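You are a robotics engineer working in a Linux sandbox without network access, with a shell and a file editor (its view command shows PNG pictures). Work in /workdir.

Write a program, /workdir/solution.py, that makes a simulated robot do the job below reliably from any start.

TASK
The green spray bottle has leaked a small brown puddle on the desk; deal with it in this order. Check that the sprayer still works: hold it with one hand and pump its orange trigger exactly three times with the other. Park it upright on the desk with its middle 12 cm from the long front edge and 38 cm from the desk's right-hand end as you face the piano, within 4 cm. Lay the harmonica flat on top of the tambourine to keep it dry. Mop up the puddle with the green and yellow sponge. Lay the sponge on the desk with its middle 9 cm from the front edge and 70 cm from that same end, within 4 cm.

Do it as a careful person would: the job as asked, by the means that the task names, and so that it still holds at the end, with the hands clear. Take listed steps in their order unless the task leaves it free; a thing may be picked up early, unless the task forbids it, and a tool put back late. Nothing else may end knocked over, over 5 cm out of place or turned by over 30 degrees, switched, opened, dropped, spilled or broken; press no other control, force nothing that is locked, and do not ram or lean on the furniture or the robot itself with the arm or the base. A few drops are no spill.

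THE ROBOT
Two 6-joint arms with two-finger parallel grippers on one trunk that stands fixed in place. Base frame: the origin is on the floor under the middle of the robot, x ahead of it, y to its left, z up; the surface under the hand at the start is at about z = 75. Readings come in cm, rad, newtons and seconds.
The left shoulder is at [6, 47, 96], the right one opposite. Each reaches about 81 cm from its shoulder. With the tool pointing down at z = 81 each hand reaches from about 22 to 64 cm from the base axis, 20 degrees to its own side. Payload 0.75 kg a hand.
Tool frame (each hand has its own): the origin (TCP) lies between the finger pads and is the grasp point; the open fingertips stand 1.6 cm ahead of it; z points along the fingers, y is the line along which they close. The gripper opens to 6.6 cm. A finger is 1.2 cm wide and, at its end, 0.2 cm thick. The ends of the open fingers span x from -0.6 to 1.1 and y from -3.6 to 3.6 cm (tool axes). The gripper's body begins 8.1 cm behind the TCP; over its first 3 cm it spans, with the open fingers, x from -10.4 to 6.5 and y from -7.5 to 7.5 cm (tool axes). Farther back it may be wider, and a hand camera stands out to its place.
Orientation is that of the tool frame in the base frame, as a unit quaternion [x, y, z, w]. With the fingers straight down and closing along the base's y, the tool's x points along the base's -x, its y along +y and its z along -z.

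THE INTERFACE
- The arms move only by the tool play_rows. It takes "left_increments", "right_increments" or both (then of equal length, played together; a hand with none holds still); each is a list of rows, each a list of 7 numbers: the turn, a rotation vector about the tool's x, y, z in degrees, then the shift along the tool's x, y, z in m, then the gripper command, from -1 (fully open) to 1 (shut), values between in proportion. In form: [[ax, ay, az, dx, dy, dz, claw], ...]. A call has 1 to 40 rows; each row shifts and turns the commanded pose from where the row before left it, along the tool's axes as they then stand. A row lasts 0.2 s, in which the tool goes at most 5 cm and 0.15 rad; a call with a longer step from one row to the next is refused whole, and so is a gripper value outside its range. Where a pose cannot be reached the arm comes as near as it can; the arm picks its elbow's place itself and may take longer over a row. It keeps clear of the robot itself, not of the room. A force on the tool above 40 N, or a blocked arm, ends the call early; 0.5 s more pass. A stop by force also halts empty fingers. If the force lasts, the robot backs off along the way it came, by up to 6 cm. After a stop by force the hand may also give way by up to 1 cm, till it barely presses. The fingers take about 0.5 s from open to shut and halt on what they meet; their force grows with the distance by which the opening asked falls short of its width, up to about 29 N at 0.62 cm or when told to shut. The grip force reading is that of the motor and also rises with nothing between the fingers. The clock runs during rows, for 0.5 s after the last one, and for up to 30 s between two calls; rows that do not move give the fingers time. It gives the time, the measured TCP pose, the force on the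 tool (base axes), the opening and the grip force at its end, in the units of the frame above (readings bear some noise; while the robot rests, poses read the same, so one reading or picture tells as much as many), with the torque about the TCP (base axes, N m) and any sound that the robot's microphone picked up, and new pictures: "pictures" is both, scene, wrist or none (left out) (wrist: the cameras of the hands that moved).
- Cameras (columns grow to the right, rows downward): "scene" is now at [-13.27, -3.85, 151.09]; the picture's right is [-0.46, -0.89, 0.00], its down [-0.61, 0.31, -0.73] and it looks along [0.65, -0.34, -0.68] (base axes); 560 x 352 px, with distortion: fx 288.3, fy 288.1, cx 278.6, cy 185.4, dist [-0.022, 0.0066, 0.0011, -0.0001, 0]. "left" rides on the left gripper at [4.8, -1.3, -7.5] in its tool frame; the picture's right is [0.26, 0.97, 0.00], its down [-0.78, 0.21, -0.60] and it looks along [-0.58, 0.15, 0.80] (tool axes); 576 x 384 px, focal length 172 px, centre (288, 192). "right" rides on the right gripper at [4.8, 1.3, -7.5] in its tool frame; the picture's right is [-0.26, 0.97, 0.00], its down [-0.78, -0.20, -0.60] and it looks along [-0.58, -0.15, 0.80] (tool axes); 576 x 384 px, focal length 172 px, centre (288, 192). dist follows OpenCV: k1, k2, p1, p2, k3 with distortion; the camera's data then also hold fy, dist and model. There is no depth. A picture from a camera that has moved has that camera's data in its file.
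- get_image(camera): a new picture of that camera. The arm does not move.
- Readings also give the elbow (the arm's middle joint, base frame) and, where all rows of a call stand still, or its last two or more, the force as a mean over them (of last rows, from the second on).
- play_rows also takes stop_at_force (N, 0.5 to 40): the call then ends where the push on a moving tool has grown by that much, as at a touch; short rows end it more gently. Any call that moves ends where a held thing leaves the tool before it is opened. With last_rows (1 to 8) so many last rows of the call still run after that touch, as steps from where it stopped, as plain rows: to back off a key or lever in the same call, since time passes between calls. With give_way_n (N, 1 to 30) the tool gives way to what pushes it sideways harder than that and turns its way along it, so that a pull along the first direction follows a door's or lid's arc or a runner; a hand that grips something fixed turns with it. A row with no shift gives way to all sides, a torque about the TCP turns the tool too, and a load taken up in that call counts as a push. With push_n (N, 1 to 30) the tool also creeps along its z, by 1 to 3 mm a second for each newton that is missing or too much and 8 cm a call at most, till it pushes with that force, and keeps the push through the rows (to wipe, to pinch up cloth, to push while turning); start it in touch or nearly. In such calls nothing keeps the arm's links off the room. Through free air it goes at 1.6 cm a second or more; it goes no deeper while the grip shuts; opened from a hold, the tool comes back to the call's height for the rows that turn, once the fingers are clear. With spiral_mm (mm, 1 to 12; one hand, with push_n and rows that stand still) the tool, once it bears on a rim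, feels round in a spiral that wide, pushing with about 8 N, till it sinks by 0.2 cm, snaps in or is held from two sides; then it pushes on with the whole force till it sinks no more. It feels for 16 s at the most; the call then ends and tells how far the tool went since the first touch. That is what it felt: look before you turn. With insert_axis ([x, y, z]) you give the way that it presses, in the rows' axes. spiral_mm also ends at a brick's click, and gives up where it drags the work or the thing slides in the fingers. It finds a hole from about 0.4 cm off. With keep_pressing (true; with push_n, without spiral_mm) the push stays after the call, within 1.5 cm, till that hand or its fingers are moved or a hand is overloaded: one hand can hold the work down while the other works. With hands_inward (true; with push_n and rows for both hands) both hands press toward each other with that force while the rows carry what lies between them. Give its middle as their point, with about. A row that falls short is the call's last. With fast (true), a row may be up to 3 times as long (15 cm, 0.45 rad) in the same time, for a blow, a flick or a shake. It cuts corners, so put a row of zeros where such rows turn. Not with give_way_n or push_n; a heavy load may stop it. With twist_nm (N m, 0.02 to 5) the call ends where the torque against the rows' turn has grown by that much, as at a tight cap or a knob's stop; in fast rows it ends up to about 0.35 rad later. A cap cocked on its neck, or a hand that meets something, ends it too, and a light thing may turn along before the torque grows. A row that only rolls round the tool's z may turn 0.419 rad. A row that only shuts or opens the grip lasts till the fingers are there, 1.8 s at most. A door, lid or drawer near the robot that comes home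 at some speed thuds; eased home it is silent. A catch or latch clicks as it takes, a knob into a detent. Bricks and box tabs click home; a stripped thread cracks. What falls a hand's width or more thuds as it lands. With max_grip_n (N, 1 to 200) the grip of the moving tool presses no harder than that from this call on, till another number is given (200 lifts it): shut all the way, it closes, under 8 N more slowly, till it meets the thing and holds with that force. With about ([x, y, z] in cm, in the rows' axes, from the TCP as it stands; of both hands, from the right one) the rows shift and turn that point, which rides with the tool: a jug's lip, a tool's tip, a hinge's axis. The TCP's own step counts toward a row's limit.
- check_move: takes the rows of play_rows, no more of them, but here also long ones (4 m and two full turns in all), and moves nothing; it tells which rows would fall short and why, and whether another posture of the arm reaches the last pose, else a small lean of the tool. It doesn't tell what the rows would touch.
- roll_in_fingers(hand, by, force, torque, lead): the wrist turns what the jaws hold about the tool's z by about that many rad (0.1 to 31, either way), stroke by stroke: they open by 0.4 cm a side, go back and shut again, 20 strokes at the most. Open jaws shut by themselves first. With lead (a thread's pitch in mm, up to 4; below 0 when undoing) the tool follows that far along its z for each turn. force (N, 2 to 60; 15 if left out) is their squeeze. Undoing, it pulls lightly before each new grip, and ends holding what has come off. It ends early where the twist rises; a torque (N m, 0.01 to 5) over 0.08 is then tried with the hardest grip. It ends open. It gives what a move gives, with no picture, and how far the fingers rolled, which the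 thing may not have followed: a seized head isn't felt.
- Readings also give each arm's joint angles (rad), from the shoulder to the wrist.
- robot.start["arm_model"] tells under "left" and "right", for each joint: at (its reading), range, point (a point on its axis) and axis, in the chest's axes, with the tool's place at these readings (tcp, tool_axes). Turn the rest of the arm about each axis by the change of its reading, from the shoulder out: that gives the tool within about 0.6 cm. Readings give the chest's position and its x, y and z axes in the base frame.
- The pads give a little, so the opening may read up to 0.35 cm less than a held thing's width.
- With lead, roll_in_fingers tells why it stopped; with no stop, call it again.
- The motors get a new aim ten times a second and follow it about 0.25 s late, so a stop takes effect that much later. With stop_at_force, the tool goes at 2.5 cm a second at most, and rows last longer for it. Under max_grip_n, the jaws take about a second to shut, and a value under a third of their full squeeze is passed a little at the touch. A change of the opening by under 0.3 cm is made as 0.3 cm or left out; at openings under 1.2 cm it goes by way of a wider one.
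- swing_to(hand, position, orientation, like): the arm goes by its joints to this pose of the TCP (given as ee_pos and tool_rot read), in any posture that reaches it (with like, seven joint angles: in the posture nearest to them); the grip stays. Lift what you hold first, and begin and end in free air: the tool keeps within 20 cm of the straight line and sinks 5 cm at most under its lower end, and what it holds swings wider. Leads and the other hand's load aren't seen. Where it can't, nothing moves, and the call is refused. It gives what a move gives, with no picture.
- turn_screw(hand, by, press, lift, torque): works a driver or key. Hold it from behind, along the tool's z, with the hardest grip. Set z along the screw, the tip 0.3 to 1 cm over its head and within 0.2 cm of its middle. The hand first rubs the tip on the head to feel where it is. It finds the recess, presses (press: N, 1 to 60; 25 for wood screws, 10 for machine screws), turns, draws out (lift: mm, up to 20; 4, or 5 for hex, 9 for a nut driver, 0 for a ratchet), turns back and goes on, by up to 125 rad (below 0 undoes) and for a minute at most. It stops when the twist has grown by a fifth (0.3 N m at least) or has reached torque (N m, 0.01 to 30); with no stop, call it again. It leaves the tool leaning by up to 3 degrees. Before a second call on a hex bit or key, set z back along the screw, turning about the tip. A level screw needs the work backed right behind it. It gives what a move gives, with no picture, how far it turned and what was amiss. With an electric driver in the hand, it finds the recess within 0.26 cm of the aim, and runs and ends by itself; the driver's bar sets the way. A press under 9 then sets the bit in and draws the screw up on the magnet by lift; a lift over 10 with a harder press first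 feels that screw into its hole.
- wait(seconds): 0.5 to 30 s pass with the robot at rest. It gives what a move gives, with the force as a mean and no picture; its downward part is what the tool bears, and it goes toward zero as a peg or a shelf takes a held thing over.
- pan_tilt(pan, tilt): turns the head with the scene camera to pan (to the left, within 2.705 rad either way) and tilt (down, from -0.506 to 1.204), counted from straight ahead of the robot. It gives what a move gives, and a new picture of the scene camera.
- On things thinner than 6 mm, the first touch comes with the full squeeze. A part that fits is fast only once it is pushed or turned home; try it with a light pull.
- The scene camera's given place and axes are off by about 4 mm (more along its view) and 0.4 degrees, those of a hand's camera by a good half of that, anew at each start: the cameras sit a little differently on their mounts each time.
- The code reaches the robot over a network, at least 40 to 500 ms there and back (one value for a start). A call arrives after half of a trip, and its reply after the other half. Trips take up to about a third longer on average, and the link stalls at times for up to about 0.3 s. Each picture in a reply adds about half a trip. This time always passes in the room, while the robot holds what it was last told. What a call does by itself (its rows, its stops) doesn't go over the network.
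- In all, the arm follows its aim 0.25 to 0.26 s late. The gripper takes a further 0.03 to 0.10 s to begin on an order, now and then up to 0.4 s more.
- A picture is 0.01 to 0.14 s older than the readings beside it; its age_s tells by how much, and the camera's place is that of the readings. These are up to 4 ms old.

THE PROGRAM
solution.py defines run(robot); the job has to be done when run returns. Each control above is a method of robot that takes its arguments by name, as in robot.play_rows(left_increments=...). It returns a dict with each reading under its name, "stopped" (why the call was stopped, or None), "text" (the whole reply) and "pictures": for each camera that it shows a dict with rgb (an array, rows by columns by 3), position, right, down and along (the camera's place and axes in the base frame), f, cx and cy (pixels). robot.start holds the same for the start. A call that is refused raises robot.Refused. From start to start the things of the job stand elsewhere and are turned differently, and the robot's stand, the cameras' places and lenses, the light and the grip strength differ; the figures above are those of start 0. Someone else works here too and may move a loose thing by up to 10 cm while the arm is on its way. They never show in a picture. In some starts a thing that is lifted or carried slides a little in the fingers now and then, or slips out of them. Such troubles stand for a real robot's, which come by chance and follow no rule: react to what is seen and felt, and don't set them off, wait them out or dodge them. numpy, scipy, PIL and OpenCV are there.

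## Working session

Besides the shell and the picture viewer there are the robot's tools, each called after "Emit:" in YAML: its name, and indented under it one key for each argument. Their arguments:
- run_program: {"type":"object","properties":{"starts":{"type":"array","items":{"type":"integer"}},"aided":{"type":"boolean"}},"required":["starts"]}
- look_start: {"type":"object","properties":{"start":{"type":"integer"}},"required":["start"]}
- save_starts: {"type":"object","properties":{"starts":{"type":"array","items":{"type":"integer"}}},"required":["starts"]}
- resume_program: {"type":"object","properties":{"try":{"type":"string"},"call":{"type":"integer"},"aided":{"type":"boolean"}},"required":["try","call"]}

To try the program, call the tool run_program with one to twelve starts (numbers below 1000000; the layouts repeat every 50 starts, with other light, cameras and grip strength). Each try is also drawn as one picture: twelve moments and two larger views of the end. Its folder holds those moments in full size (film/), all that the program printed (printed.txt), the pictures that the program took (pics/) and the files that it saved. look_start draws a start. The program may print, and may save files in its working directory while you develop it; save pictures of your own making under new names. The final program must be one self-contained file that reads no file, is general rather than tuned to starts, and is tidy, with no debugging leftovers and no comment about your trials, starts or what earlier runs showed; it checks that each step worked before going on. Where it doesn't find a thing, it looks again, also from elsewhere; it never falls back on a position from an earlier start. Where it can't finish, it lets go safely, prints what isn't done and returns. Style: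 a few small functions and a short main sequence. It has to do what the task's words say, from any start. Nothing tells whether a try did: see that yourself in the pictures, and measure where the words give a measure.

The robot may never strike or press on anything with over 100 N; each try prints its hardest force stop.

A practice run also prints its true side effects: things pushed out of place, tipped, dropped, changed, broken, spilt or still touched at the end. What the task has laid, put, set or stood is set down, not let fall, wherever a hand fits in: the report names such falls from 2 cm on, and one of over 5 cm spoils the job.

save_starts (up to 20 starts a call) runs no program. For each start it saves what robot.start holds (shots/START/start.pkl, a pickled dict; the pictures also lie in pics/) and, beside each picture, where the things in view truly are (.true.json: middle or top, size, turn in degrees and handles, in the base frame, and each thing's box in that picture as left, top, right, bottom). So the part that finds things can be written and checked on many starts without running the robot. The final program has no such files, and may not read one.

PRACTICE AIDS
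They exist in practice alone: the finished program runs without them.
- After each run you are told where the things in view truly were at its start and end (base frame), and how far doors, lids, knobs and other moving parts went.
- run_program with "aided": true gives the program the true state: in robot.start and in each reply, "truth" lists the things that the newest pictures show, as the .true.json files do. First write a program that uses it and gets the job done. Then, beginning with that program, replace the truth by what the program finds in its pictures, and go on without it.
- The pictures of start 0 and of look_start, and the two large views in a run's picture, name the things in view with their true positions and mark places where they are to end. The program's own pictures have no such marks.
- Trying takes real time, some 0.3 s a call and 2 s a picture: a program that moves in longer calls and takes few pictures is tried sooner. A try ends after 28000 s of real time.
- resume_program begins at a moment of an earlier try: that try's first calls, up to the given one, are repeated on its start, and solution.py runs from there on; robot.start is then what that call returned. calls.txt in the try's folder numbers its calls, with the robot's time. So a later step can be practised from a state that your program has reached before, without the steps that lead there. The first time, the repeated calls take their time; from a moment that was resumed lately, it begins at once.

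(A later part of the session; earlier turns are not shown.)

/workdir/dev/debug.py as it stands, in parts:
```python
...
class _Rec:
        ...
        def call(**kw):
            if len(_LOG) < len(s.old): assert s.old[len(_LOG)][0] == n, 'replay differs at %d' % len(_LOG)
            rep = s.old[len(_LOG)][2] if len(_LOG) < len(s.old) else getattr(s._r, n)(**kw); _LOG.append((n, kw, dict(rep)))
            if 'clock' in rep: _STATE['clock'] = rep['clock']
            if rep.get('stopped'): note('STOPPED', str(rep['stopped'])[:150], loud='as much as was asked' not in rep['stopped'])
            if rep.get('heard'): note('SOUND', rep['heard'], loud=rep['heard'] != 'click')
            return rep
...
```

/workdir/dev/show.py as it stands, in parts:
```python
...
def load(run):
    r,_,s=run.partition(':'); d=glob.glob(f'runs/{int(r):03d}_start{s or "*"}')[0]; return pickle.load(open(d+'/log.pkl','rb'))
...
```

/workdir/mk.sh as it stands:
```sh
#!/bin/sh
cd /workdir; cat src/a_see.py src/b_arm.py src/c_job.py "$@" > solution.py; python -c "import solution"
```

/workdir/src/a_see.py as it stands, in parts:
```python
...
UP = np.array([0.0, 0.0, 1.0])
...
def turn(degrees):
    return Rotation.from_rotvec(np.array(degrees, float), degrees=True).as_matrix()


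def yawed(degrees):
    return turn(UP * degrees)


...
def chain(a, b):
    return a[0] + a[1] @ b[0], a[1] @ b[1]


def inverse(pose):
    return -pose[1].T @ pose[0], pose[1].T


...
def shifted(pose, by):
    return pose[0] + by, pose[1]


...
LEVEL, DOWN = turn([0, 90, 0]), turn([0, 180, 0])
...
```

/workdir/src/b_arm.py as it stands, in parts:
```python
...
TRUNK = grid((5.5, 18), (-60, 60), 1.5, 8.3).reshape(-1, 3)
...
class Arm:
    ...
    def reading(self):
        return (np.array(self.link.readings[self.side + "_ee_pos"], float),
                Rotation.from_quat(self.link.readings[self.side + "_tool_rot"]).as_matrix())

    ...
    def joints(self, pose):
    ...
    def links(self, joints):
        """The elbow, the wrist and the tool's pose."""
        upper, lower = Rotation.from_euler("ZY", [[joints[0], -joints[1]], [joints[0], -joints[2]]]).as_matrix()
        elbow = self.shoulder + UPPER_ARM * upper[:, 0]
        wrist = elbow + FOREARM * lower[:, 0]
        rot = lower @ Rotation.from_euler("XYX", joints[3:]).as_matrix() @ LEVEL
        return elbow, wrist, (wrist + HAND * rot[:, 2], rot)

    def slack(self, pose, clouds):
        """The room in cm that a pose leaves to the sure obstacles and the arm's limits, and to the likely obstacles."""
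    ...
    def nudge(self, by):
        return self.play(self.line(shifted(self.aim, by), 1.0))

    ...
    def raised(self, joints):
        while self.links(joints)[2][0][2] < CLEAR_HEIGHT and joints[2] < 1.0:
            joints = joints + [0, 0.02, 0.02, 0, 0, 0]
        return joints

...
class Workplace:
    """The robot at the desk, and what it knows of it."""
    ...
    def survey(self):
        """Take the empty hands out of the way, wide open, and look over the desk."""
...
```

Emit:
run_program:
  starts: [9,10,11,12,13,14,15,16]

```text
start 9: the program ran to its end; ended at 594 s after 221 calls; force stops 0; side effects: none; picture: runs/023_start9/film.png
truly, at the start (base frame, cm): plant mister middle [30.7, -11.6, 86.2], turned -96.0 degrees; plant mister trigger middle [31.0, -8.5, 93.0], turned to -0.0 degrees (shut 0.0, open 20.0); desk front strip top [36.5, 55.0, 75.0], turned -90.0 degrees; harmonica middle [47.0, 5.0, 76.0], turned -90.0 degrees; tambourine middle [60.5, -9.1, 77.4], turned -90.0 degrees; sponge middle [40.8, 22.3, 76.6]; wireless headphones middle [61.0, 17.0, 78.7], turned -90.0 degrees
truly, at the end (base frame, cm): plant mister middle [34.0, -23.2, 86.2], turned 73.0 degrees; plant mister trigger middle [33.1, -26.1, 93.0], turned to -0.0 degrees (shut 0.0, open 20.0); desk front strip top [36.5, 55.0, 75.0], turned -90.0 degrees; harmonica middle [32.7, 13.6, 76.0], turned 29.0 degrees; tambourine middle [60.5, -9.1, 77.4], turned -90.0 degrees; sponge middle [40.8, 22.3, 76.6]; lid middle [52.2, -55.8, 96.0], turned -90.0 degrees; water bottle middle [52.2, -55.8, 85.6], turned -90.0 degrees; water jug middle [58.0, -32.0, 82.2], turned 110.0 degrees; mug middle [61.0, 52.0, 79.7], turned -60.0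 degrees; wireless headphones middle [61.0, 17.0, 78.7], turned -90.0 degrees
truly, parts that move: plant mister trigger turns from 0 (shut) to 20 (open) degrees: -0 at the start, -0 to 20 on the way, -0 at the end; b six piano key turns from 0 (shut) to 2 (open) degrees: -0 at the start, -0 to -0 on the way, -0 at the end; c seven piano key turns from 0 (shut) to 2 (open) degrees: -0 at the start, -0 to -0 on the way, -0 at the end; a six piano key turns from 0 (shut) to 2 (open) degrees: -0 at the start, -0 to -0 on the way, -0 at the end
[125] Trying to lay the harmonica on the tambourine: the harmonica has moved.
[139] Trying to lay the harmonica on the tambourine: the fingers were held up over the harmonica.
[189] Trying to lay the harmonica on the tambourine: the right arm was held back.
[199] Trying to lay the harmonica on the tambourine: the right arm was held back.
[209] Trying to lay the harmonica on the tambourine: the right arm was held back.
[217] Trying to lay the harmonica on the tambourine: the right arm was held back.
[221] Trying to lay the harmonica on the tambourine: it has been tried often enough.
Not done: lay the harmonica on the tambourine; mop up the puddle; lay the sponge down

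start 10: the program ran to its end; ended at 430 s after 198 calls; force stops 0; side effects: none; picture: runs/023_start10/film.png
truly, at the start (base frame, cm): plant mister middle [32.4, -16.8, 86.2], turned -67.0 degrees; plant mister trigger middle [31.2, -14.0, 93.0], turned to -0.0 degrees (shut 0.0, open 20.0); desk front strip top [31.5, 50.0, 75.0], turned -90.0 degrees; harmonica middle [42.0, 0.0, 76.0], turned -90.0 degrees; tambourine middle [55.5, -14.1, 77.4], turned -90.0 degrees; sponge middle [36.3, 27.9, 76.6]; wireless headphones middle [56.0, 12.0, 78.7], turned -90.0 degrees; water jug middle [53.0, -37.0, 82.2], turned 110.0 degrees; yellow memory stick middle [60.5, 25.0, 75.4], turned -90.0 degrees; blue memory stick middle [60.5, 29.0, 75.4], turned -90.0 degrees
truly, at the end (base frame, cm): plant mister middle [30.8, -27.9, 86.2], turned 60.0 degrees; plant mister trigger middle [29.3, -30.5, 93.0], turned to -0.0 degrees (shut 0.0, open 20.0); desk front strip top [31.5, 50.0, 75.0], turned -90.0 degrees; harmonica middle [53.8, -14.2, 80.9], turned -73.0 degrees; tambourine middle [55.5, -14.1, 77.4], turned -90.0 degrees; sponge middle [28.1, 5.7, 76.6]; lid middle [47.2, -60.8, 96.0], turned -90.0 degrees; water jug middle [53.0, -37.0, 82.2], turned 110.0 degrees; water bottle middle [47.2, -60.8, 85.6], turned -90.0 degrees; mug middle [56.0, 47.0, 79.7], turned -60.0 degrees; blue memory stick middle [60.5, 29.0, 75.4], turned -90.0 degrees; wireless headphones middle [56.0, 12.0, 78.7], turned -90.0 degrees; yellow memory stick middle [60.5, 25.0, 75.4], turned -90.0 degrees
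truly, parts that move: plant mister trigger turns from 0 (shut) to 20 (open) degrees: -0 at the start, -0 to 20 on the way, -0 at the end; c seven piano key turns from 0 (shut) to 2 (open) degrees: -0 at the start, -0 to -0 on the way, -0 at the end; b six piano key turns from 0 (shut) to 2 (open) degrees: -0 at the start, -0 to -0 on the way, -0 at the end; a six piano key turns from 0 (shut) to 2 (open) degrees: -0 at the start, -0 to -0 on the way, -0 at the end; f six piano key turns from 0 (shut) to 2 (open) degrees: -0 at the start, -0 to -0 on the way, -0 at the end; g six piano key turns from 0 (shut) to 2 (open) degrees: -0 at the start, -0 to -0 on the way, -0 at the end; e six piano key turns from 0 (shut) to 2 (open) degrees: -0 at the start, -0 to -0 on the way, -0 at the end
[15] Trying to pump the sprayer three times: the spray bottle has moved.
[125 312s] STOPPED stopped in row 2 (left hand): the held thing left the tool; the commanded pose is now the measured one
All done.

start 11: the program ran to its end; ended at 345 s after 191 calls; force stops 0; side effects: none; picture: runs/023_start11/film.png
truly, at the start (base frame, cm): plant mister middle [25.1, -10.7, 86.2], turned -166.0 degrees; desk front strip top [31.5, 50.0, 75.0], turned -90.0 degrees; harmonica middle [42.9, 3.6, 76.0], turned -79.0 degrees; tambourine middle [55.5, -14.1, 77.4], turned -90.0 degrees; sponge middle [24.9, 17.2, 76.6]; water jug middle [53.0, -37.0, 82.2], turned 110.0 degrees; wireless headphones middle [56.0, 12.0, 78.7], turned -90.0 degrees; yellow memory stick middle [60.5, 25.0, 75.4], turned -90.0 degrees; blue memory stick middle [60.5, 29.0, 75.4], turned -90.0 degrees; pencil middle [70.5, -8.5, 75.4], turned -97.0 degrees
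truly, at the end (base frame, cm): plant mister middle [30.3, -28.4, 86.2], turned 76.0 degrees; plant mister trigger middle [29.5, -31.4, 93.0], turned to -0.0 degrees (shut 0.0, open 20.0); desk front strip top [31.5, 50.0, 75.0], turned -90.0 degrees; harmonica middle [53.9, -14.9, 80.9], turned -135.0 degrees; tambourine middle [55.5, -14.1, 77.4], turned -90.0 degrees; sponge middle [26.0, 3.6, 76.6]; water jug middle [53.0, -37.0, 82.2], turned 110.0 degrees; water bottle middle [47.2, -60.8, 85.6], turned -90.0 degrees; mug middle [56.0, 47.0, 79.7], turned -60.0 degrees; blue memory stick middle [60.5, 29.0, 75.4], turned -90.0 degrees; wireless headphones middle [56.0, 12.0, 78.7], turned -90.0 degrees; yellow memory stick middle [60.5, 25.0, 75.4], turned -90.0 degrees
truly, parts that move: plant mister trigger turns from 0 (shut) to 20 (open) degrees: -0 at the start, -0 to 20 on the way, -0 at the end; b six piano key turns from 0 (shut) to 2 (open) degrees: -0 at the start, -0 to -0 on the way, -0 at the end; c seven piano key turns from 0 (shut) to 2 (open) degrees: -0 at the start, -0 to -0 on the way, -0 at the end; a six piano key turns from 0 (shut) to 2 (open) degrees: -0 at the start, -0 to -0 on the way, -0 at the end; g six piano key turns from 0 (shut) to 2 (open) degrees: -0 at the start, -0 to -0 on the way, -0 at the end; f six piano key turns from 0 (shut) to 2 (open) degrees: -0 at the start, -0 to -0 on the way, -0 at the end; e six piano key turns from 0 (shut) to 2 (open) degrees: -0 at the start, -0 to -0 on the way, -0 at the end
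All done.

start 12: the program ran to its end; ended at 487 s after 241 calls; force stops 0; side effects: none; picture: runs/023_start12/film.png
truly, at the start (base frame, cm): plant mister middle [43.1, -19.7, 86.2], turned -56.0 degrees; plant mister trigger middle [41.4, -17.2, 93.0], turned to -0.0 degrees (shut 0.0, open 20.0); desk front strip top [36.5, 50.0, 75.0], turned -90.0 degrees; harmonica middle [47.8, 4.9, 76.0], turned 94.0 degrees; tambourine middle [60.5, -14.1, 77.4], turned -90.0 degrees; sponge middle [43.6, 17.0, 76.6]; wireless headphones middle [61.0, 12.0, 78.7], turned -90.0 degrees; water jug middle [58.0, -37.0, 82.2], turned 110.0 degrees; yellow memory stick middle [65.5, 25.0, 75.4], turned -90.0 degrees; blue memory stick middle [65.5, 29.0, 75.4], turned -90.0 degrees; lid middle [52.2, -60.8, 96.0], turned -90.0 degrees
truly, at the end (base frame, cm): plant mister middle [34.5, -27.8, 86.2], turned 60.0 degrees; plant mister trigger middle [33.0, -30.4, 93.0], turned to -0.0 degrees (shut 0.0, open 20.0); desk front strip top [36.5, 50.0, 75.0], turned -90.0 degrees; harmonica middle [59.3, -14.7, 80.9], turned -180.0 degrees; tambourine middle [60.5, -14.1, 77.4], turned -90.0 degrees; sponge middle [31.8, 4.2, 76.6]; water jug middle [58.0, -37.0, 82.2], turned 110.0 degrees; water bottle middle [52.2, -60.8, 85.6], turned -90.0 degrees; mug middle [61.0, 47.0, 79.7], turned -60.0 degrees
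truly, parts that move: plant mister trigger turns from 0 (shut) to 20 (open) degrees: -0 at the start, -0 to 20 on the way, -0 at the end; b six piano key turns from 0 (shut) to 2 (open) degrees: -0 at the start, -0 to -0 on the way, -0 at the end; a six piano key turns from 0 (shut) to 2 (open) degrees: -0 at the start, -0 to -0 on the way, -0 at the end; c seven piano key turns from 0 (shut) to 2 (open) degrees: -0 at the start, -0 to -0 on the way, -0 at the end; g six piano key turns from 0 (shut) to 2 (open) degrees: -0 at the start, -0 to -0 on the way, -0 at the end; f six piano key turns from 0 (shut) to 2 (open) degrees: -0 at the start, -0 to -0 on the way, -0 at the end; a sharp six piano key turns from 0 (shut) to 2 (open) degrees: -0 at the start, -0 to -0 on the way, -0 at the end
All done.

start 13: the program ran to its end; ended at 409 s after 193 calls; force stops 0; side effects: none; picture: runs/023_start13/film.png
truly, at the start (base frame, cm): plant mister middle [36.2, -15.2, 86.2], turned -142.0 degrees; plant mister trigger middle [38.6, -13.3, 93.0], turned to -0.0 degrees (shut 0.0, open 20.0); desk front strip top [36.5, 50.0, 75.0], turned -90.0 degrees; harmonica middle [47.0, 0.0, 76.0], turned -90.0 degrees; tambourine middle [60.5, -14.1, 77.4], turned -90.0 degrees; sponge middle [25.3, 13.1, 76.6]; wireless headphones middle [61.0, 12.0, 78.7], turned -90.0 degrees; water jug middle [58.0, -37.0, 82.2], turned 110.0 degrees; yellow memory stick middle [65.5, 25.0, 75.4], turned -90.0 degrees; blue memory stick middle [65.5, 29.0, 75.4], turned -90.0 degrees
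truly, at the end (base frame, cm): plant mister middle [33.8, -28.3, 86.2], turned 73.0 degrees; plant mister trigger middle [32.9, -31.3, 93.0], turned to -0.0 degrees (shut 0.0, open 20.0); desk front strip top [36.5, 50.0, 75.0], turned -90.0 degrees; harmonica middle [59.2, -14.5, 80.9], turned -138.0 degrees; tambourine middle [60.5, -14.1, 77.4], turned -90.0 degrees; sponge middle [31.5, 3.9, 76.6]; water jug middle [58.0, -37.0, 82.2], turned 110.0 degrees; water bottle middle [52.2, -60.8, 85.6], turned -90.0 degrees; mug middle [61.0, 47.0, 79.7], turned -60.0 degrees
truly, parts that move: plant mister trigger turns from 0 (shut) to 20 (open) degrees: -0 at the start, -0 to 20 on the way, -0 at the end; c seven piano key turns from 0 (shut) to 2 (open) degrees: -0 at the start, -0 to -0 on the way, -0 at the end; b six piano key turns from 0 (shut) to 2 (open) degrees: -0 at the start, -0 to -0 on the way, -0 at the end; a six piano key turns from 0 (shut) to 2 (open) degrees: -0 at the start, -0 to -0 on the way, -0 at the end; g six piano key turns from 0 (shut) to 2 (open) degrees: -0 at the start, -0 to -0 on the way, -0 at the end; a sharp six piano key turns from 0 (shut) to 2 (open) degrees: -0 at the start, -0 to -0 on the way, -0 at the end; f six piano key turns from 0 (shut) to 2 (open) degrees: -0 at the start, -0 to -0 on the way, -0 at the end; e six piano key turns from 0 (shut) to 2 (open) degrees: -0 at the start, -0 to -0 on the way, -0 at the end
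All done.

start 14: the program ran to its end; ended at 465 s after 248 calls; force stops 0; side effects: none; picture: runs/023_start14/film.png
truly, at the start (base frame, cm): plant mister middle [29.2, -19.1, 86.2], turned 157.0 degrees; desk front strip top [31.5, 50.0, 75.0], turned -90.0 degrees; harmonica middle [42.0, 0.0, 76.0], turned -90.0 degrees; tambourine middle [56.4, -8.9, 77.4], turned -177.0 degrees; sponge middle [31.7, 16.4, 76.6]; wireless headphones middle [56.0, 12.0, 78.7], turned -90.0 degrees; water jug middle [53.0, -37.0, 82.2], turned 110.0 degrees; yellow memory stick middle [60.5, 25.0, 75.4], turned -90.0 degrees; lid middle [47.2, -60.8, 96.0], turned -90.0 degrees; blue memory stick middle [60.5, 29.0, 75.4], turned -90.0 degrees; water bottle middle [47.2, -60.8, 85.6], turned -90.0 degrees
truly, at the end (base frame, cm): plant mister middle [30.6, -28.3, 86.2], turned 75.0 degrees; plant mister trigger middle [29.8, -31.3, 93.0], turned to -0.0 degrees (shut 0.0, open 20.0); desk front strip top [31.5, 50.0, 75.0], turned -90.0 degrees; harmonica middle [52.1, -14.5, 80.9], turned -119.0 degrees; tambourine middle [52.8, -14.4, 77.4], turned -177.0 degrees; sponge middle [28.4, 5.2, 76.6]; lid middle [47.2, -60.8, 96.0], turned -90.0 degrees; water jug middle [53.0, -37.0, 82.2], turned 110.0 degrees; water bottle middle [47.2, -60.8, 85.6], turned -90.0 degrees; mug middle [56.0, 47.0, 79.7], turned -60.0 degrees; blue memory stick middle [60.5, 29.0, 75.4], turned -90.0 degrees; wireless headphones middle [56.0, 12.0, 78.7], turned -90.0 degrees; yellow memory stick middle [60.5, 25.0, 75.4], turned -90.0 degrees
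truly, parts that move: plant mister trigger turns from 0 (shut) to 20 (open) degrees: -0 at the start, -0 to 20 on the way, -0 at the end; c seven piano key turns from 0 (shut) to 2 (open) degrees: -0 at the start, -0 to -0 on the way, -0 at the end; b six piano key turns from 0 (shut) to 2 (open) degrees: -0 at the start, -0 to -0 on the way, -0 at the end; a six piano key turns from 0 (shut) to 2 (open) degrees: -0 at the start, -0 to -0 on the way, -0 at the end; a sharp six piano key turns from 0 (shut) to 2 (open) degrees: -0 at the start, -0 to -0 on the way, -0 at the end; g six piano key turns from 0 (shut) to 2 (open) degrees: -0 at the start, -0 to -0 on the way, -0 at the end; f six piano key turns from 0 (shut) to 2 (open) degrees: -0 at the start, -0 to -0 on the way, -0 at the end
[105] Trying to lay the harmonica on the tambourine: the tambourine has moved.
All done.

start 15: the program ran to its end; ended at 422 s after 220 calls; force stops 0; side effects: none; picture: runs/023_start15/film.png
truly, at the start (base frame, cm): plant mister middle [30.1, -12.5, 86.2], turned -42.0 degrees; plant mister trigger middle [27.8, -10.5, 93.0], turned to -0.0 degrees (shut 0.0, open 20.0); desk front strip top [36.5, 55.0, 75.0], turned -90.0 degrees; harmonica middle [47.0, 5.0, 76.0], turned -90.0 degrees; tambourine middle [60.7, -6.2, 77.4], turned -92.0 degrees; sponge middle [40.1, 32.0, 76.6]; wireless headphones middle [61.0, 17.0, 78.7], turned -90.0 degrees; water jug middle [58.0, -32.0, 82.2], turned 110.0 degrees
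truly, at the end (base frame, cm): plant mister middle [34.2, -23.2, 86.2], turned 61.0 degrees; plant mister trigger middle [32.7, -25.8, 93.0], turned to -0.0 degrees (shut 0.0, open 20.0); desk front strip top [36.5, 55.0, 75.0], turned -90.0 degrees; harmonica middle [59.1, -7.8, 80.9], turned -119.0 degrees; tambourine middle [60.7, -6.2, 77.4], turned -92.0 degrees; sponge middle [30.8, 9.0, 76.6]; lid middle [52.2, -55.8, 96.0], turned -90.0 degrees; water bottle middle [52.2, -55.8, 85.6], turned -90.0 degrees; water jug middle [58.0, -32.0, 82.2], turned 110.0 degrees; mug middle [61.0, 52.0, 79.7], turned -60.0 degrees; wireless headphones middle [61.0, 17.0, 78.7], turned -90.0 degrees
truly, parts that move: plant mister trigger turns from 0 (shut) to 20 (open) degrees: -0 at the start, -0 to 20 on the way, -0 at the end; b six piano key turns from 0 (shut) to 2 (open) degrees: -0 at the start, -0 to -0 on the way, -0 at the end; c seven piano key turns from 0 (shut) to 2 (open) degrees: -0 at the start, -0 to -0 on the way, -0 at the end; a six piano key turns from 0 (shut) to 2 (open) degrees: -0 at the start, -0 to -0 on the way, -0 at the end; a sharp six piano key turns from 0 (shut) to 2 (open) degrees: -0 at the start, -0 to -0 on the way, -0 at the end; g six piano key turns from 0 (shut) to 2 (open) degrees: -0 at the start, -0 to -0 on the way, -0 at the end; b five piano key turns from 0 (shut) to 2 (open) degrees: -0 at the start, -0 to -0 on the way, -0 at the end; d six piano key turns from 0 (shut) to 2 (open) degrees: -0 at the start, -0 to -0 on the way, -0 at the end
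[159 332s] STOPPED stopped in row 2 (left hand): the held thing left the tool; the commanded pose is now the measured one
All done.

start 16: the program ran to its end; ended at 395 s after 188 calls; force stops 0; side effects: none; picture: runs/023_start16/film.png
truly, at the start (base frame, cm): plant mister middle [38.0, -29.0, 86.2], turned -103.0 degrees; plant mister trigger middle [38.7, -26.0, 93.0], turned to -0.0 degrees (shut 0.0, open 20.0); desk front strip top [31.5, 45.0, 75.0], turned -90.0 degrees; harmonica middle [35.5, -13.1, 76.0], turned 174.0 degrees; tambourine middle [55.5, -19.1, 77.4], turned -90.0 degrees; sponge middle [39.8, 12.1, 76.6]; wireless headphones middle [56.0, 7.0, 78.7], turned -90.0 degrees; water jug middle [53.0, -42.0, 82.2], turned 110.0 degrees; lid middle [47.2, -65.8, 96.0], turned -90.0 degrees; yellow memory stick middle [60.5, 20.0, 75.4], turned -90.0 degrees
truly, at the end (base frame, cm): plant mister middle [29.3, -33.0, 86.2], turned 60.0 degrees; plant mister trigger middle [27.7, -35.6, 93.0], turned to -0.0 degrees (shut 0.0, open 20.0); desk front strip top [31.5, 45.0, 75.0], turned -90.0 degrees; harmonica middle [54.2, -19.8, 80.9], turned 177.0 degrees; tambourine middle [55.5, -19.1, 77.4], turned -90.0 degrees; sponge middle [27.6, -1.2, 76.6]; lid middle [47.2, -65.8, 96.0], turned -90.0 degrees; water jug middle [53.0, -42.0, 82.2], turned 110.0 degrees; mug middle [56.0, 42.0, 79.7], turned -60.0 degrees; water bottle middle [47.2, -65.8, 85.6], turned -90.0 degrees; blue memory stick middle [60.5, 24.0, 75.4], turned -90.0 degrees
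truly, parts that move: plant mister trigger turns from 0 (shut) to 20 (open) degrees: -0 at the start, -0 to 20 on the way, -0 at the end; c seven piano key turns from 0 (shut) to 2 (open) degrees: -0 at the start, -0 to -0 on the way, -0 at the end; b six piano key turns from 0 (shut) to 2 (open) degrees: -0 at the start, -0 to -0 on the way, -0 at the end; a six piano key turns from 0 (shut) to 2 (open) degrees: -0 at the start, -0 to -0 on the way, -0 at the end; a sharp six piano key turns from 0 (shut) to 2 (open) degrees: -0 at the start, -0 to -0 on the way, -0 at the end; g six piano key turns from 0 (shut) to 2 (open) degrees: -0 at the start, -0 to -0 on the way, -0 at the end; f six piano key turns from 0 (shut) to 2 (open) degrees: -0 at the start, -0 to -0 on the way, -0 at the end; e six piano key turns from 0 (shut) to 2 (open) degrees: -0 at the start, -0 to -0 on the way, -0 at the end
[119 284s] STOPPED stopped in row 2 (left hand): the held thing left the tool; the commanded pose is now the measured one
All done.
```

```bash
cd /workdir && awk -F'[][ ]' '$2>=74 && $2<=200' runs/023_start9/notes.txt | grep -v -e lens -e 'plan right slack -inf' -e spray -e nudge -e relax | awk '/plan/{p=$0;next} {if(p)print p;p="";print}' | cut -c1-165
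```

```text
[75 173s]   lower r [ 35.17 -21.19  95.19] -> 0.29 lag [0.2 0.4 1.3] F [ 7.  6. 18.] w 2.38 33.40
[77 177s]   jaws r [ 35.   -21.26  95.81] -> None lag [-0.2 -0.1 -0.1] F [-6. -7. -5.] w 6.58 0.10
[82 198s] fit 82 tambourine [60.68 -8.78 75.  ] [44.  0.  0.] q 0.93
[82 198s] fit 82 harmonica [47.53  5.21 75.  ] [90.  0.  0.] q 0.86
[82 198s] stains 73.50
[82 198s] plan left slack 1.85 grip [2.  0.  2.1] z [-0.26  0.   -0.97] camhigh -0.26 goal [32.88 -4.25 75.  ] [120.   0.   0.]
[84 221s] reg [-0.4   0.2  -0.32] [ 0.06 -0.53  1.49] 0.76
[84 221s] fit 84 harmonica [47.29  5.27 75.  ] [92.  0.  0.] q 0.90
[85 224s]   jaws l [47.26  7.51 84.88] -> None lag [0.1 0.1 0.1] F [-8.  8.  3.] w 4.78 0.20
[86 226s]   settle l [47.13  6.88 81.83] miss [ 0.09  0.38 -0.23] lag [-0.   0.3  0.2] F [-16.  14.   3.] w 4.78 0.00
[87 226s] fit 87 harmonica [47.25  5.29 75.  ] [92.  0.  0.] q 0.88
[89 229s]   settle l [47.05  7.37 80.26] miss [ 0.13 -0.08  0.14] lag [-0.1 -0.3  0.2] F [ 7. -7.  2.] w 4.78 0.00
[90 229s] fit 90 harmonica [47.3   5.12 75.  ] [92.  0.  0.] q 0.83
[90 229s]   settle l [47.05  7.37 80.26] miss [ 0.17 -0.26  0.14] lag [-0.1 -0.3  0.2] F [ 7. -7.  2.] w 4.78 0.00
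[94 234s]   lower l [47.27  7.19 77.17] -> 0.07 lag [-0.1  0.3  0.3] F [-17.  15.   7.] w 4.78 0.10
[95 236s]   jaws l [47.49  6.98 77.2 ] -> None lag [0.1 0.1 0.3] F [-7.  7.  3.] w 2.73 32.90
[97 240s]   settle l [47.43  6.83 86.5 ] miss [ 0.05  0.15 -0.4 ] lag [-0.1  0.5 -2.2] F [ 22. -18.  -3.] w 2.73 32.70
[99 244s]   settle l [31.94 -2.36 85.67] miss [-0.06 -0.16  0.43] lag [-0.2  0.6 -2.3] F [ 6. -9. -6.] w 2.73 32.90
[114 260s]   lower l [31.91 -2.69 77.09] -> 0.79 lag [ 0.1 -0.3  1.2] F [-2.  4. 10.] w 2.70 32.50
[116 264s]   jaws l [31.73 -2.35 77.22] -> None lag [-0.2  0.3 -0.6] F [-6. 10. -2.] w 4.83 0.10
[120 278s] fit 120 harmonica [33.09 -4.19 75.  ] [118.   0.   0.] q 0.88
[120 278s] plan right slack 0.81 grip [2.  0.  2.1] z [-0.42  0.   -0.91] camhigh 0.42 goal [59.48 -9.68 79.8 ] [-165.    0.    0.]
[122 292s] reg [ 0.23 -0.47 -0.09] [-0.17  0.51  0.07] 0.81
[122 292s] fit 122 harmonica [33.05 -4.   75.  ] [118.   0.   0.] q 0.89
[123 295s]   jaws r [32.48 -2.91 85.47] -> None lag [ 0.1 -0.   0.5] F [-1. -1.  4.] w 4.78 0.20
[124 296s]   settle r [32.15 -2.43 81.52] miss [-0.04  0.19  0.08] lag [ 0.1 -0.2  0.4] F [ -8. -23.   2.] w 4.78 0.10
[125 296s] fit 125 harmonica [33.3  -3.83 75.  ] [117.   0.   0.] q 0.17
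[125 296s] TROUBLE the harmonica has moved
[128 309s] fit 128 tambourine [60.66 -8.78 75.  ] [21.  0.  0.] q 0.93
[128 309s] fit 128 harmonica [28.18 -8.43 75.  ] [-63.   0.   0.] q 0.84
[128 309s] plan right slack 1.31 grip [-2.   0.   2.1] z [ 0.42  0.   -0.91] camhigh 0.42 goal [59.46 -9.68 79.8 ] [15.  0.  0.]
[130 325s] reg [-0.14 -0.24  0.2 ] [0.51 0.79 0.45] 0.82
[130 325s] fit 130 harmonica [28.16 -8.39 75.  ] [-63.   0.   0.] q 0.84
[131 328s]   jaws r [27.23 -6.72 85.7 ] -> None lag [0.1 0.2 0.4] F [-3. -9.  2.] w 4.78 0.10
[132 330s]   settle r [27.22 -6.59 81.73] miss [ 0.02 -0.03 -0.13] lag [0.1 0.2 0.5] F [-1. -2.  4.] w 4.78 0.10
[133 330s] fit 133 harmonica [28.26 -8.46 75.  ] [-63.   0.   0.] q 0.78
[134 332s]   settle r [27.18 -6.48 80.56] miss [ 0.17 -0.2  -0.16] lag [0.  0.5 0.7] F [1. 5. 4.] w 4.78 0.10
[135 332s] fit 135 harmonica [28.2  -8.38 75.  ] [-63.   0.   0.] q 0.74
[135 332s]   settle r [27.18 -6.48 80.56] miss [ 0.12 -0.11 -0.16] lag [0.  0.5 0.7] F [1. 5. 4.] w 4.78 0.10
[139 337s]   lower r [27.28 -6.65 78.26] -> 1.16 lag [0.  0.4 1.6] F [-2.  1.  4.] w 4.78 0.00
[139 337s] TROUBLE the fingers were held up over the harmonica
[142 349s] fit 142 tambourine [60.65 -8.78 75.  ] [44.  0.  0.] q 0.93
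[142 349s] fit 142 harmonica [28.22 -8.45 75.  ] [117.   0.   0.] q 0.85
[142 349s] plan right slack -0.90 grip [2.  0.  2.1] z [-0.42  0.   -0.91] camhigh 0.42 goal [59.45 -9.68 79.8 ] [-165.    0.    0.]
[142 349s] stains 69.44
[142 349s] plan right slack 1.67 grip [0.  0.  2.1] z [ 0.  0. -1.] camhigh -0.00 goal [38.88 -7.25 75.  ] [120.   0.   0.]
[145 372s] reg [ 0.75 -0.43  0.15] [ 1.24  1.62 -1.35] 0.88
[145 372s] fit 145 harmonica [28.08 -8.49 75.  ] [116.   0.   0.] q 0.81
[146 375s]   jaws l [28.01 -7.06 85.43] -> None lag [-0.   0.   0.2] F [-6. 15.  2.] w 4.80 0.10
[147 377s]   settle l [27.97 -6.67 81.97] miss [-0.77 -0.02 -0.37] lag [ 0.3 -0.2  0.6] F [ 4. -5.  5.] w 4.80 0.10
[148 377s] fit 148 harmonica [28.32 -8.61 75.  ] [119.   0.   0.] q 0.76
[149 379s]   settle l [27.44 -6.83 80.4 ] miss [-0.07 -0.03 -0.  ] lag [ 0.3 -0.1  0.6] F [ 2. -5.  7.] w 4.80 0.00
[150 379s] fit 150 harmonica [28.26 -8.47 75.  ] [119.   0.   0.] q 0.72
[150 379s]   settle l [27.44 -6.83 80.4 ] miss [-0.15  0.1  -0.  ] lag [ 0.3 -0.1  0.6] F [ 2. -5.  7.] w 4.80 0.00
[154 384s]   lower l [27.24 -6.7  77.14] -> 0.04 lag [ 0.2 -0.1  0.5] F [0. 0. 6.] w 4.80 0.00
[155 387s]   jaws l [27.1  -6.77 77.11] -> None lag [ 0.1 -0.2  0.5] F [-0.  2.  7.] w 2.70 32.60
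[157 391s]   settle l [27.14 -6.92 86.08] miss [-0.04  0.14  0.02] lag [-0.3  0.4 -2.6] F [ 1. -5. -8.] w 2.70 33.00
[158 396s]   settle l [31.   12.63 85.81] miss [0.15 0.12 0.29] lag [-0.1 -0.1 -1. ] F [  8. -15.  -6.] w 2.70 32.20
[173 412s]   lower l [31.33 12.55 76.67] -> 0.37 lag [ 0.2 -0.   1.2] F [-6. 10. 19.] w 2.70 32.50
[175 416s]   jaws l [31.11 12.88 76.84] -> None lag [-0.2  0.3 -0.5] F [ 1. -3. -2.] w 4.83 0.00
[180 434s] fit 180 harmonica [32.92 13.83 75.  ] [-152.    0.    0.] q 0.89
[180 434s] plan right slack 0.89 grip [2.  0.  2.1] z [-0.57  0.   -0.82] camhigh 0.57 goal [59.45 -9.68 79.8 ] [180.   0.   0.]
[183 450s] reg [ 0.47 -0.08 -0.13] [-0.62 -1.96 -0.76] 0.88
[183 450s] fit 183 harmonica [32.88 13.8  75.  ] [-151.    0.    0.] q 0.89
[184 454s]   jaws r [31.68 13.04 85.79] -> None lag [0.1 0.2 0.8] F [ 2. 14.  3.] w 4.78 0.10
[185 455s]   settle r [31.15 12.79 82.36] miss [-0.02  0.05 -0.76] lag [-0.   0.4  1.6] F [-2. -7.  3.] w 4.78 0.10
[186 455s] fit 186 harmonica [32.76 13.84 75.  ] [-150.    0.    0.] q 0.88
[189 460s] TROUBLE the right arm was held back
[193 474s] fit 193 tambourine [60.65 -8.77 75.  ] [43.  0.  0.] q 0.93
[193 474s] fit 193 harmonica [33.   13.85 75.  ] [-151.    0.    0.] q 0.89
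[193 474s] plan right slack 0.89 grip [2.  0.  2.1] z [-0.57  0.   -0.82] camhigh 0.57 goal [59.45 -9.67 79.8 ] [180.   0.   0.]
[196 493s] reg [-0.04  0.04  0.07] [0.11 0.28 0.02] 0.91
[196 493s] fit 196 harmonica [32.82 13.78 75.  ] [-151.    0.    0.] q 0.91
[197 496s]   jaws r [31.29 13.07 89.56] -> None lag [0.1 0.1 4.4] F [-1. -8.  2.] w 4.78 0.10
[198 498s]   settle r [31.07 13.38 81.98] miss [-0.01 -0.55 -0.38] lag [0.2 0.5 4.8] F [2. 7. 4.] w 4.78 0.00
[199 498s] fit 199 harmonica [32.64 13.86 75.  ] [-151.    0.    0.] q 0.86
[199 498s] TROUBLE the right arm was held back
```

```bash
cd /workdir && python - <<'E'
import sys; sys.path[:0]=['dev','src']
from show import load
st,log,fits=load('23:9')
print(list(log[137][2].keys()))
for k in (137,138,139,140,185,187,188,189,190):
    r=log[k-1][2]; t=r['text']; print(k,[l[:260] for l in t.split('\n') if not l.startswith(('left_','right_','chest','head','clock'))],r['right_ee_pos'],r['right_joint angles'])
import glob,pickle,collections,re
c=collections.Counter()
for d in glob.glob('runs/02[123]*'):
    for n,kw,r in pickle.load(open(d+'/log.pkl','rb'))[1]:
        for l in r['text'].split('\n'):
            if not l.startswith(('left_','right_','chest','head','clock')): c[re.sub(r'[-\d.]+','#',l)[:230]]+=1
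for k,v in c.most_common(): print(v,k)
E
```

```text
['stopped', 'text', 'clock', 'left_ee_pos', 'left_tool_rot', 'left_contact_force', 'left_wrist_torque', 'left_width', 'left_gripper_force', 'left_joint angles', 'left_elbow', 'right_ee_pos', 'right_tool_rot', 'right_contact_force', 'right_wrist_torque', 'right_width', 'right_gripper_force', 'right_joint angles', 'right_elbow', "right joints allow a turn about the tool's z of", 'chest position', 'chest axes', 'head pan, tilt', 'pictures']
137 ["right joints allow a turn about the tool's z of: [3.665, 0.0]"] [27.23, -5.93, 79.35] [1.267, 0.806, 0.0, 1.316, -0.422, 1.36, -0.644]
138 ["right joints allow a turn about the tool's z of: [0.175, 0.0]"] [27.24, -5.96, 78.75] [1.267, 0.819, 0.0, 1.316, -0.424, 1.351, -0.639]
139 ["right hand out of reach, approached as far as the arm can: row 1 (row 1: the arm would meet the robot's body; short by 0.8 cm and 0.0 rad)", "right joints allow a turn about the tool's z of: [0.175, 0.0]"] [27.24, -5.98, 78.72] [1.267, 0.819, 0.0, 1.318, -0.424, 1.351, -0.639]
140 ["right joints allow a turn about the tool's z of: [3.665, -2.269]"] [27.06, -6.81, 82.73] [1.267, 0.749, 0.0, 1.312, -0.419, 1.457, -0.688]
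185 ["right joints allow a turn about the tool's z of: [5.061, -1.047]"] [30.64, 13.54, 82.96] [1.332, 0.977, 0.0, 0.908, -0.656, 0.904, -2.025]
187 ["right hand out of reach, approached as far as the arm can: row 2 (row 2: the arm would meet the robot's body; short by 0.9 cm and 0.017 rad)", "right joints allow a turn about the tool's z of: [0.0, -1.047]"] [30.56, 13.54, 81.98] [1.328, 0.984, 0.0, 0.927, -0.656, 0.871, -2.026]
188 ["right hand out of reach, approached as far as the arm can: row 1 (row 1: the arm would meet the robot's body; short by 1.0 cm and 0.017 rad)", "right joints allow a turn about the tool's z of: [0.0, -1.047]"] [30.57, 13.52, 81.93] [1.328, 0.984, 0.0, 0.927, -0.656, 0.871, -2.026]
189 ["right hand out of reach, approached as far as the arm can: row 1 (row 1: the arm would meet the robot's body; short by 1.1 cm and 0.017 rad)", "right joints allow a turn about the tool's z of: [0.0, -1.047]"] [30.57, 13.52, 81.88] [1.328, 0.984, 0.0, 0.929, -0.656, 0.869, -2.028]
190 ["right joints allow a turn about the tool's z of: [5.061, -0.873]"] [30.38, 12.72, 84.57] [1.328, 0.937, 0.0, 0.915, -0.604, 0.96, -2.115]
1884 left joints allow a turn about the tool's z of: [#, #]
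1170 right joints allow a turn about the tool's z of: [#, #]
337 taken
51 heard: click
5 stopped in row # (left hand): the held thing left the tool; the commanded pose is now the measured one
4 right hand out of reach, approached as far as the arm can: row # (row #: the arm would meet the robot's body; short by # cm and # rad)
```

```bash
cd /workdir && cat > dev/x.py <<'E'

def run(robot):
    import time
    place = Workplace(robot); place.survey(); rng = np.random.default_rng(0); data = []
    def check(arm, poses):
        rows, last = [], arm.aim
        for pose in poses:
            step = chain(inverse(last), pose); last = pose
            rows.append(np.r_[Rotation.from_matrix(step[1]).as_rotvec(degrees=True), step[0] / 100, arm.claw].tolist())
        return robot.check_move(**{arm.side + '_increments': rows})
    for arm in (place.right, place.left):
        n = 0
        while n < 260:
            y = rng.uniform(-35, 12) * (1 if arm is place.right else -1)
            pose = (np.array([rng.uniform(20, 31), y, 92.]), yawed(rng.uniform(0, 360)) @ turn([0, rng.choice([-30, -15, 0, 15, 25, 35]), 0]) @ DOWN)
            if arm.slack(pose, [cKDTree(TRUNK)] * 2)[0] < 1.5: continue
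            s, e = arm.joints(arm.aim), arm.raised(arm.joints(pose))
            poses = [arm.links(s + (e - s) * k / 6)[2] for k in range(1, 7)] + [shifted(pose, -UP * d) for d in range(0, 17)]
            try: r = check(arm, poses)
            except robot.Refused as x: print('refused', x); n += 1; continue
            data.append((arm.side, pose, r['text'], len(poses))); n += 1
            if len(data) < 4: print(list(r), r['text'][:500])
    pickle.dump(data, open('probe.pkl', 'wb'))
    arm = place.right
    print('lag', arm.reading()[0] - arm.aim[0])
    goal = shifted(arm.aim, np.array([0, 0, 0.5]))
    r = arm.link.call('swing_to', hand='right', position=goal[0].tolist(), orientation=Rotation.from_matrix(goal[1]).as_quat().tolist(), like=arm.link.readings['right_joint angles'])
    arm.aim = goal
    print(r['clock'], [l for l in r['text'].split('\n') if not l.startswith(('left', 'right_', 'chest', 'head'))], 'lag', arm.reading()[0] - arm.aim[0])
    for d in (3, -3, -3, 3): arm.nudge(UP * d); print('lag', arm.reading()[0] - arm.aim[0])
E
./mk.sh dev/debug.py dev/x.py
```

```text
(no output)
```

Emit:
run_program:
  starts: [9]

```text
start 9: the program ran to its end; ended at 205 s after 529 calls; force stops 0; side effects: none; picture: runs/024_start9/film.png
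truly, at the start (base frame, cm): plant mister middle [30.7, -11.6, 86.2], turned -96.0 degrees; plant mister trigger middle [31.0, -8.5, 93.0], turned to -0.0 degrees (shut 0.0, open 20.0); desk front strip top [36.5, 55.0, 75.0], turned -90.0 degrees; harmonica middle [47.0, 5.0, 76.0], turned -90.0 degrees; tambourine middle [60.5, -9.1, 77.4], turned -90.0 degrees; sponge middle [40.8, 22.3, 76.6]; wireless headphones middle [61.0, 17.0, 78.7], turned -90.0 degrees
truly, at the end (base frame, cm): plant mister middle [30.7, -11.6, 86.2], turned -96.0 degrees; plant mister trigger middle [31.0, -8.5, 93.0], turned to -0.0 degrees (shut 0.0, open 20.0); desk front strip top [36.5, 55.0, 75.0], turned -90.0 degrees; harmonica middle [47.0, 5.0, 76.0], turned -90.0 degrees; tambourine middle [60.5, -9.1, 77.4], turned -90.0 degrees; sponge middle [40.8, 22.3, 76.6]; lid middle [52.2, -55.8, 96.0], turned -90.0 degrees; water bottle middle [52.2, -55.8, 85.6], turned -90.0 degrees; water jug middle [58.0, -32.0, 82.2], turned 110.0 degrees; mug middle [61.0, 52.0, 79.7], turned -60.0 degrees; wireless headphones middle [61.0, 17.0, 78.7], turned -90.0 degrees
truly, parts that move: plant mister trigger turns from 0 (shut) to 20 (open) degrees: -0 at the start, -0 to -0 on the way, -0 at the end
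['stopped', 'text', 'right hand would fall short', 'pictures'] right hand would fall short: row 19, 20, 21, 22, 23 (row 19: the arm would meet the robot's body; short by 0.4 cm and 0.0 rad; no clear posture reaches the last pose from here; it does with the tool turned by [-0.14, 0.506, 0.0] rad about the base axes)
['stopped', 'text', 'every row is in reach', 'pictures'] every row is in reach
['stopped', 'text', 'every row is in reach', 'pictures'] every row is in reach
lag [ 0.2  -0.02 -0.43]
197.9 ['clock: 197.9'] lag [-0.13 -0.14 -0.46]
lag [-0.17 -0.04 -0.48]
lag [ 0.09 -0.   -0.19]
lag [ 0.05 -0.02 -0.25]
lag [-0.02 -0.05 -0.69]
```

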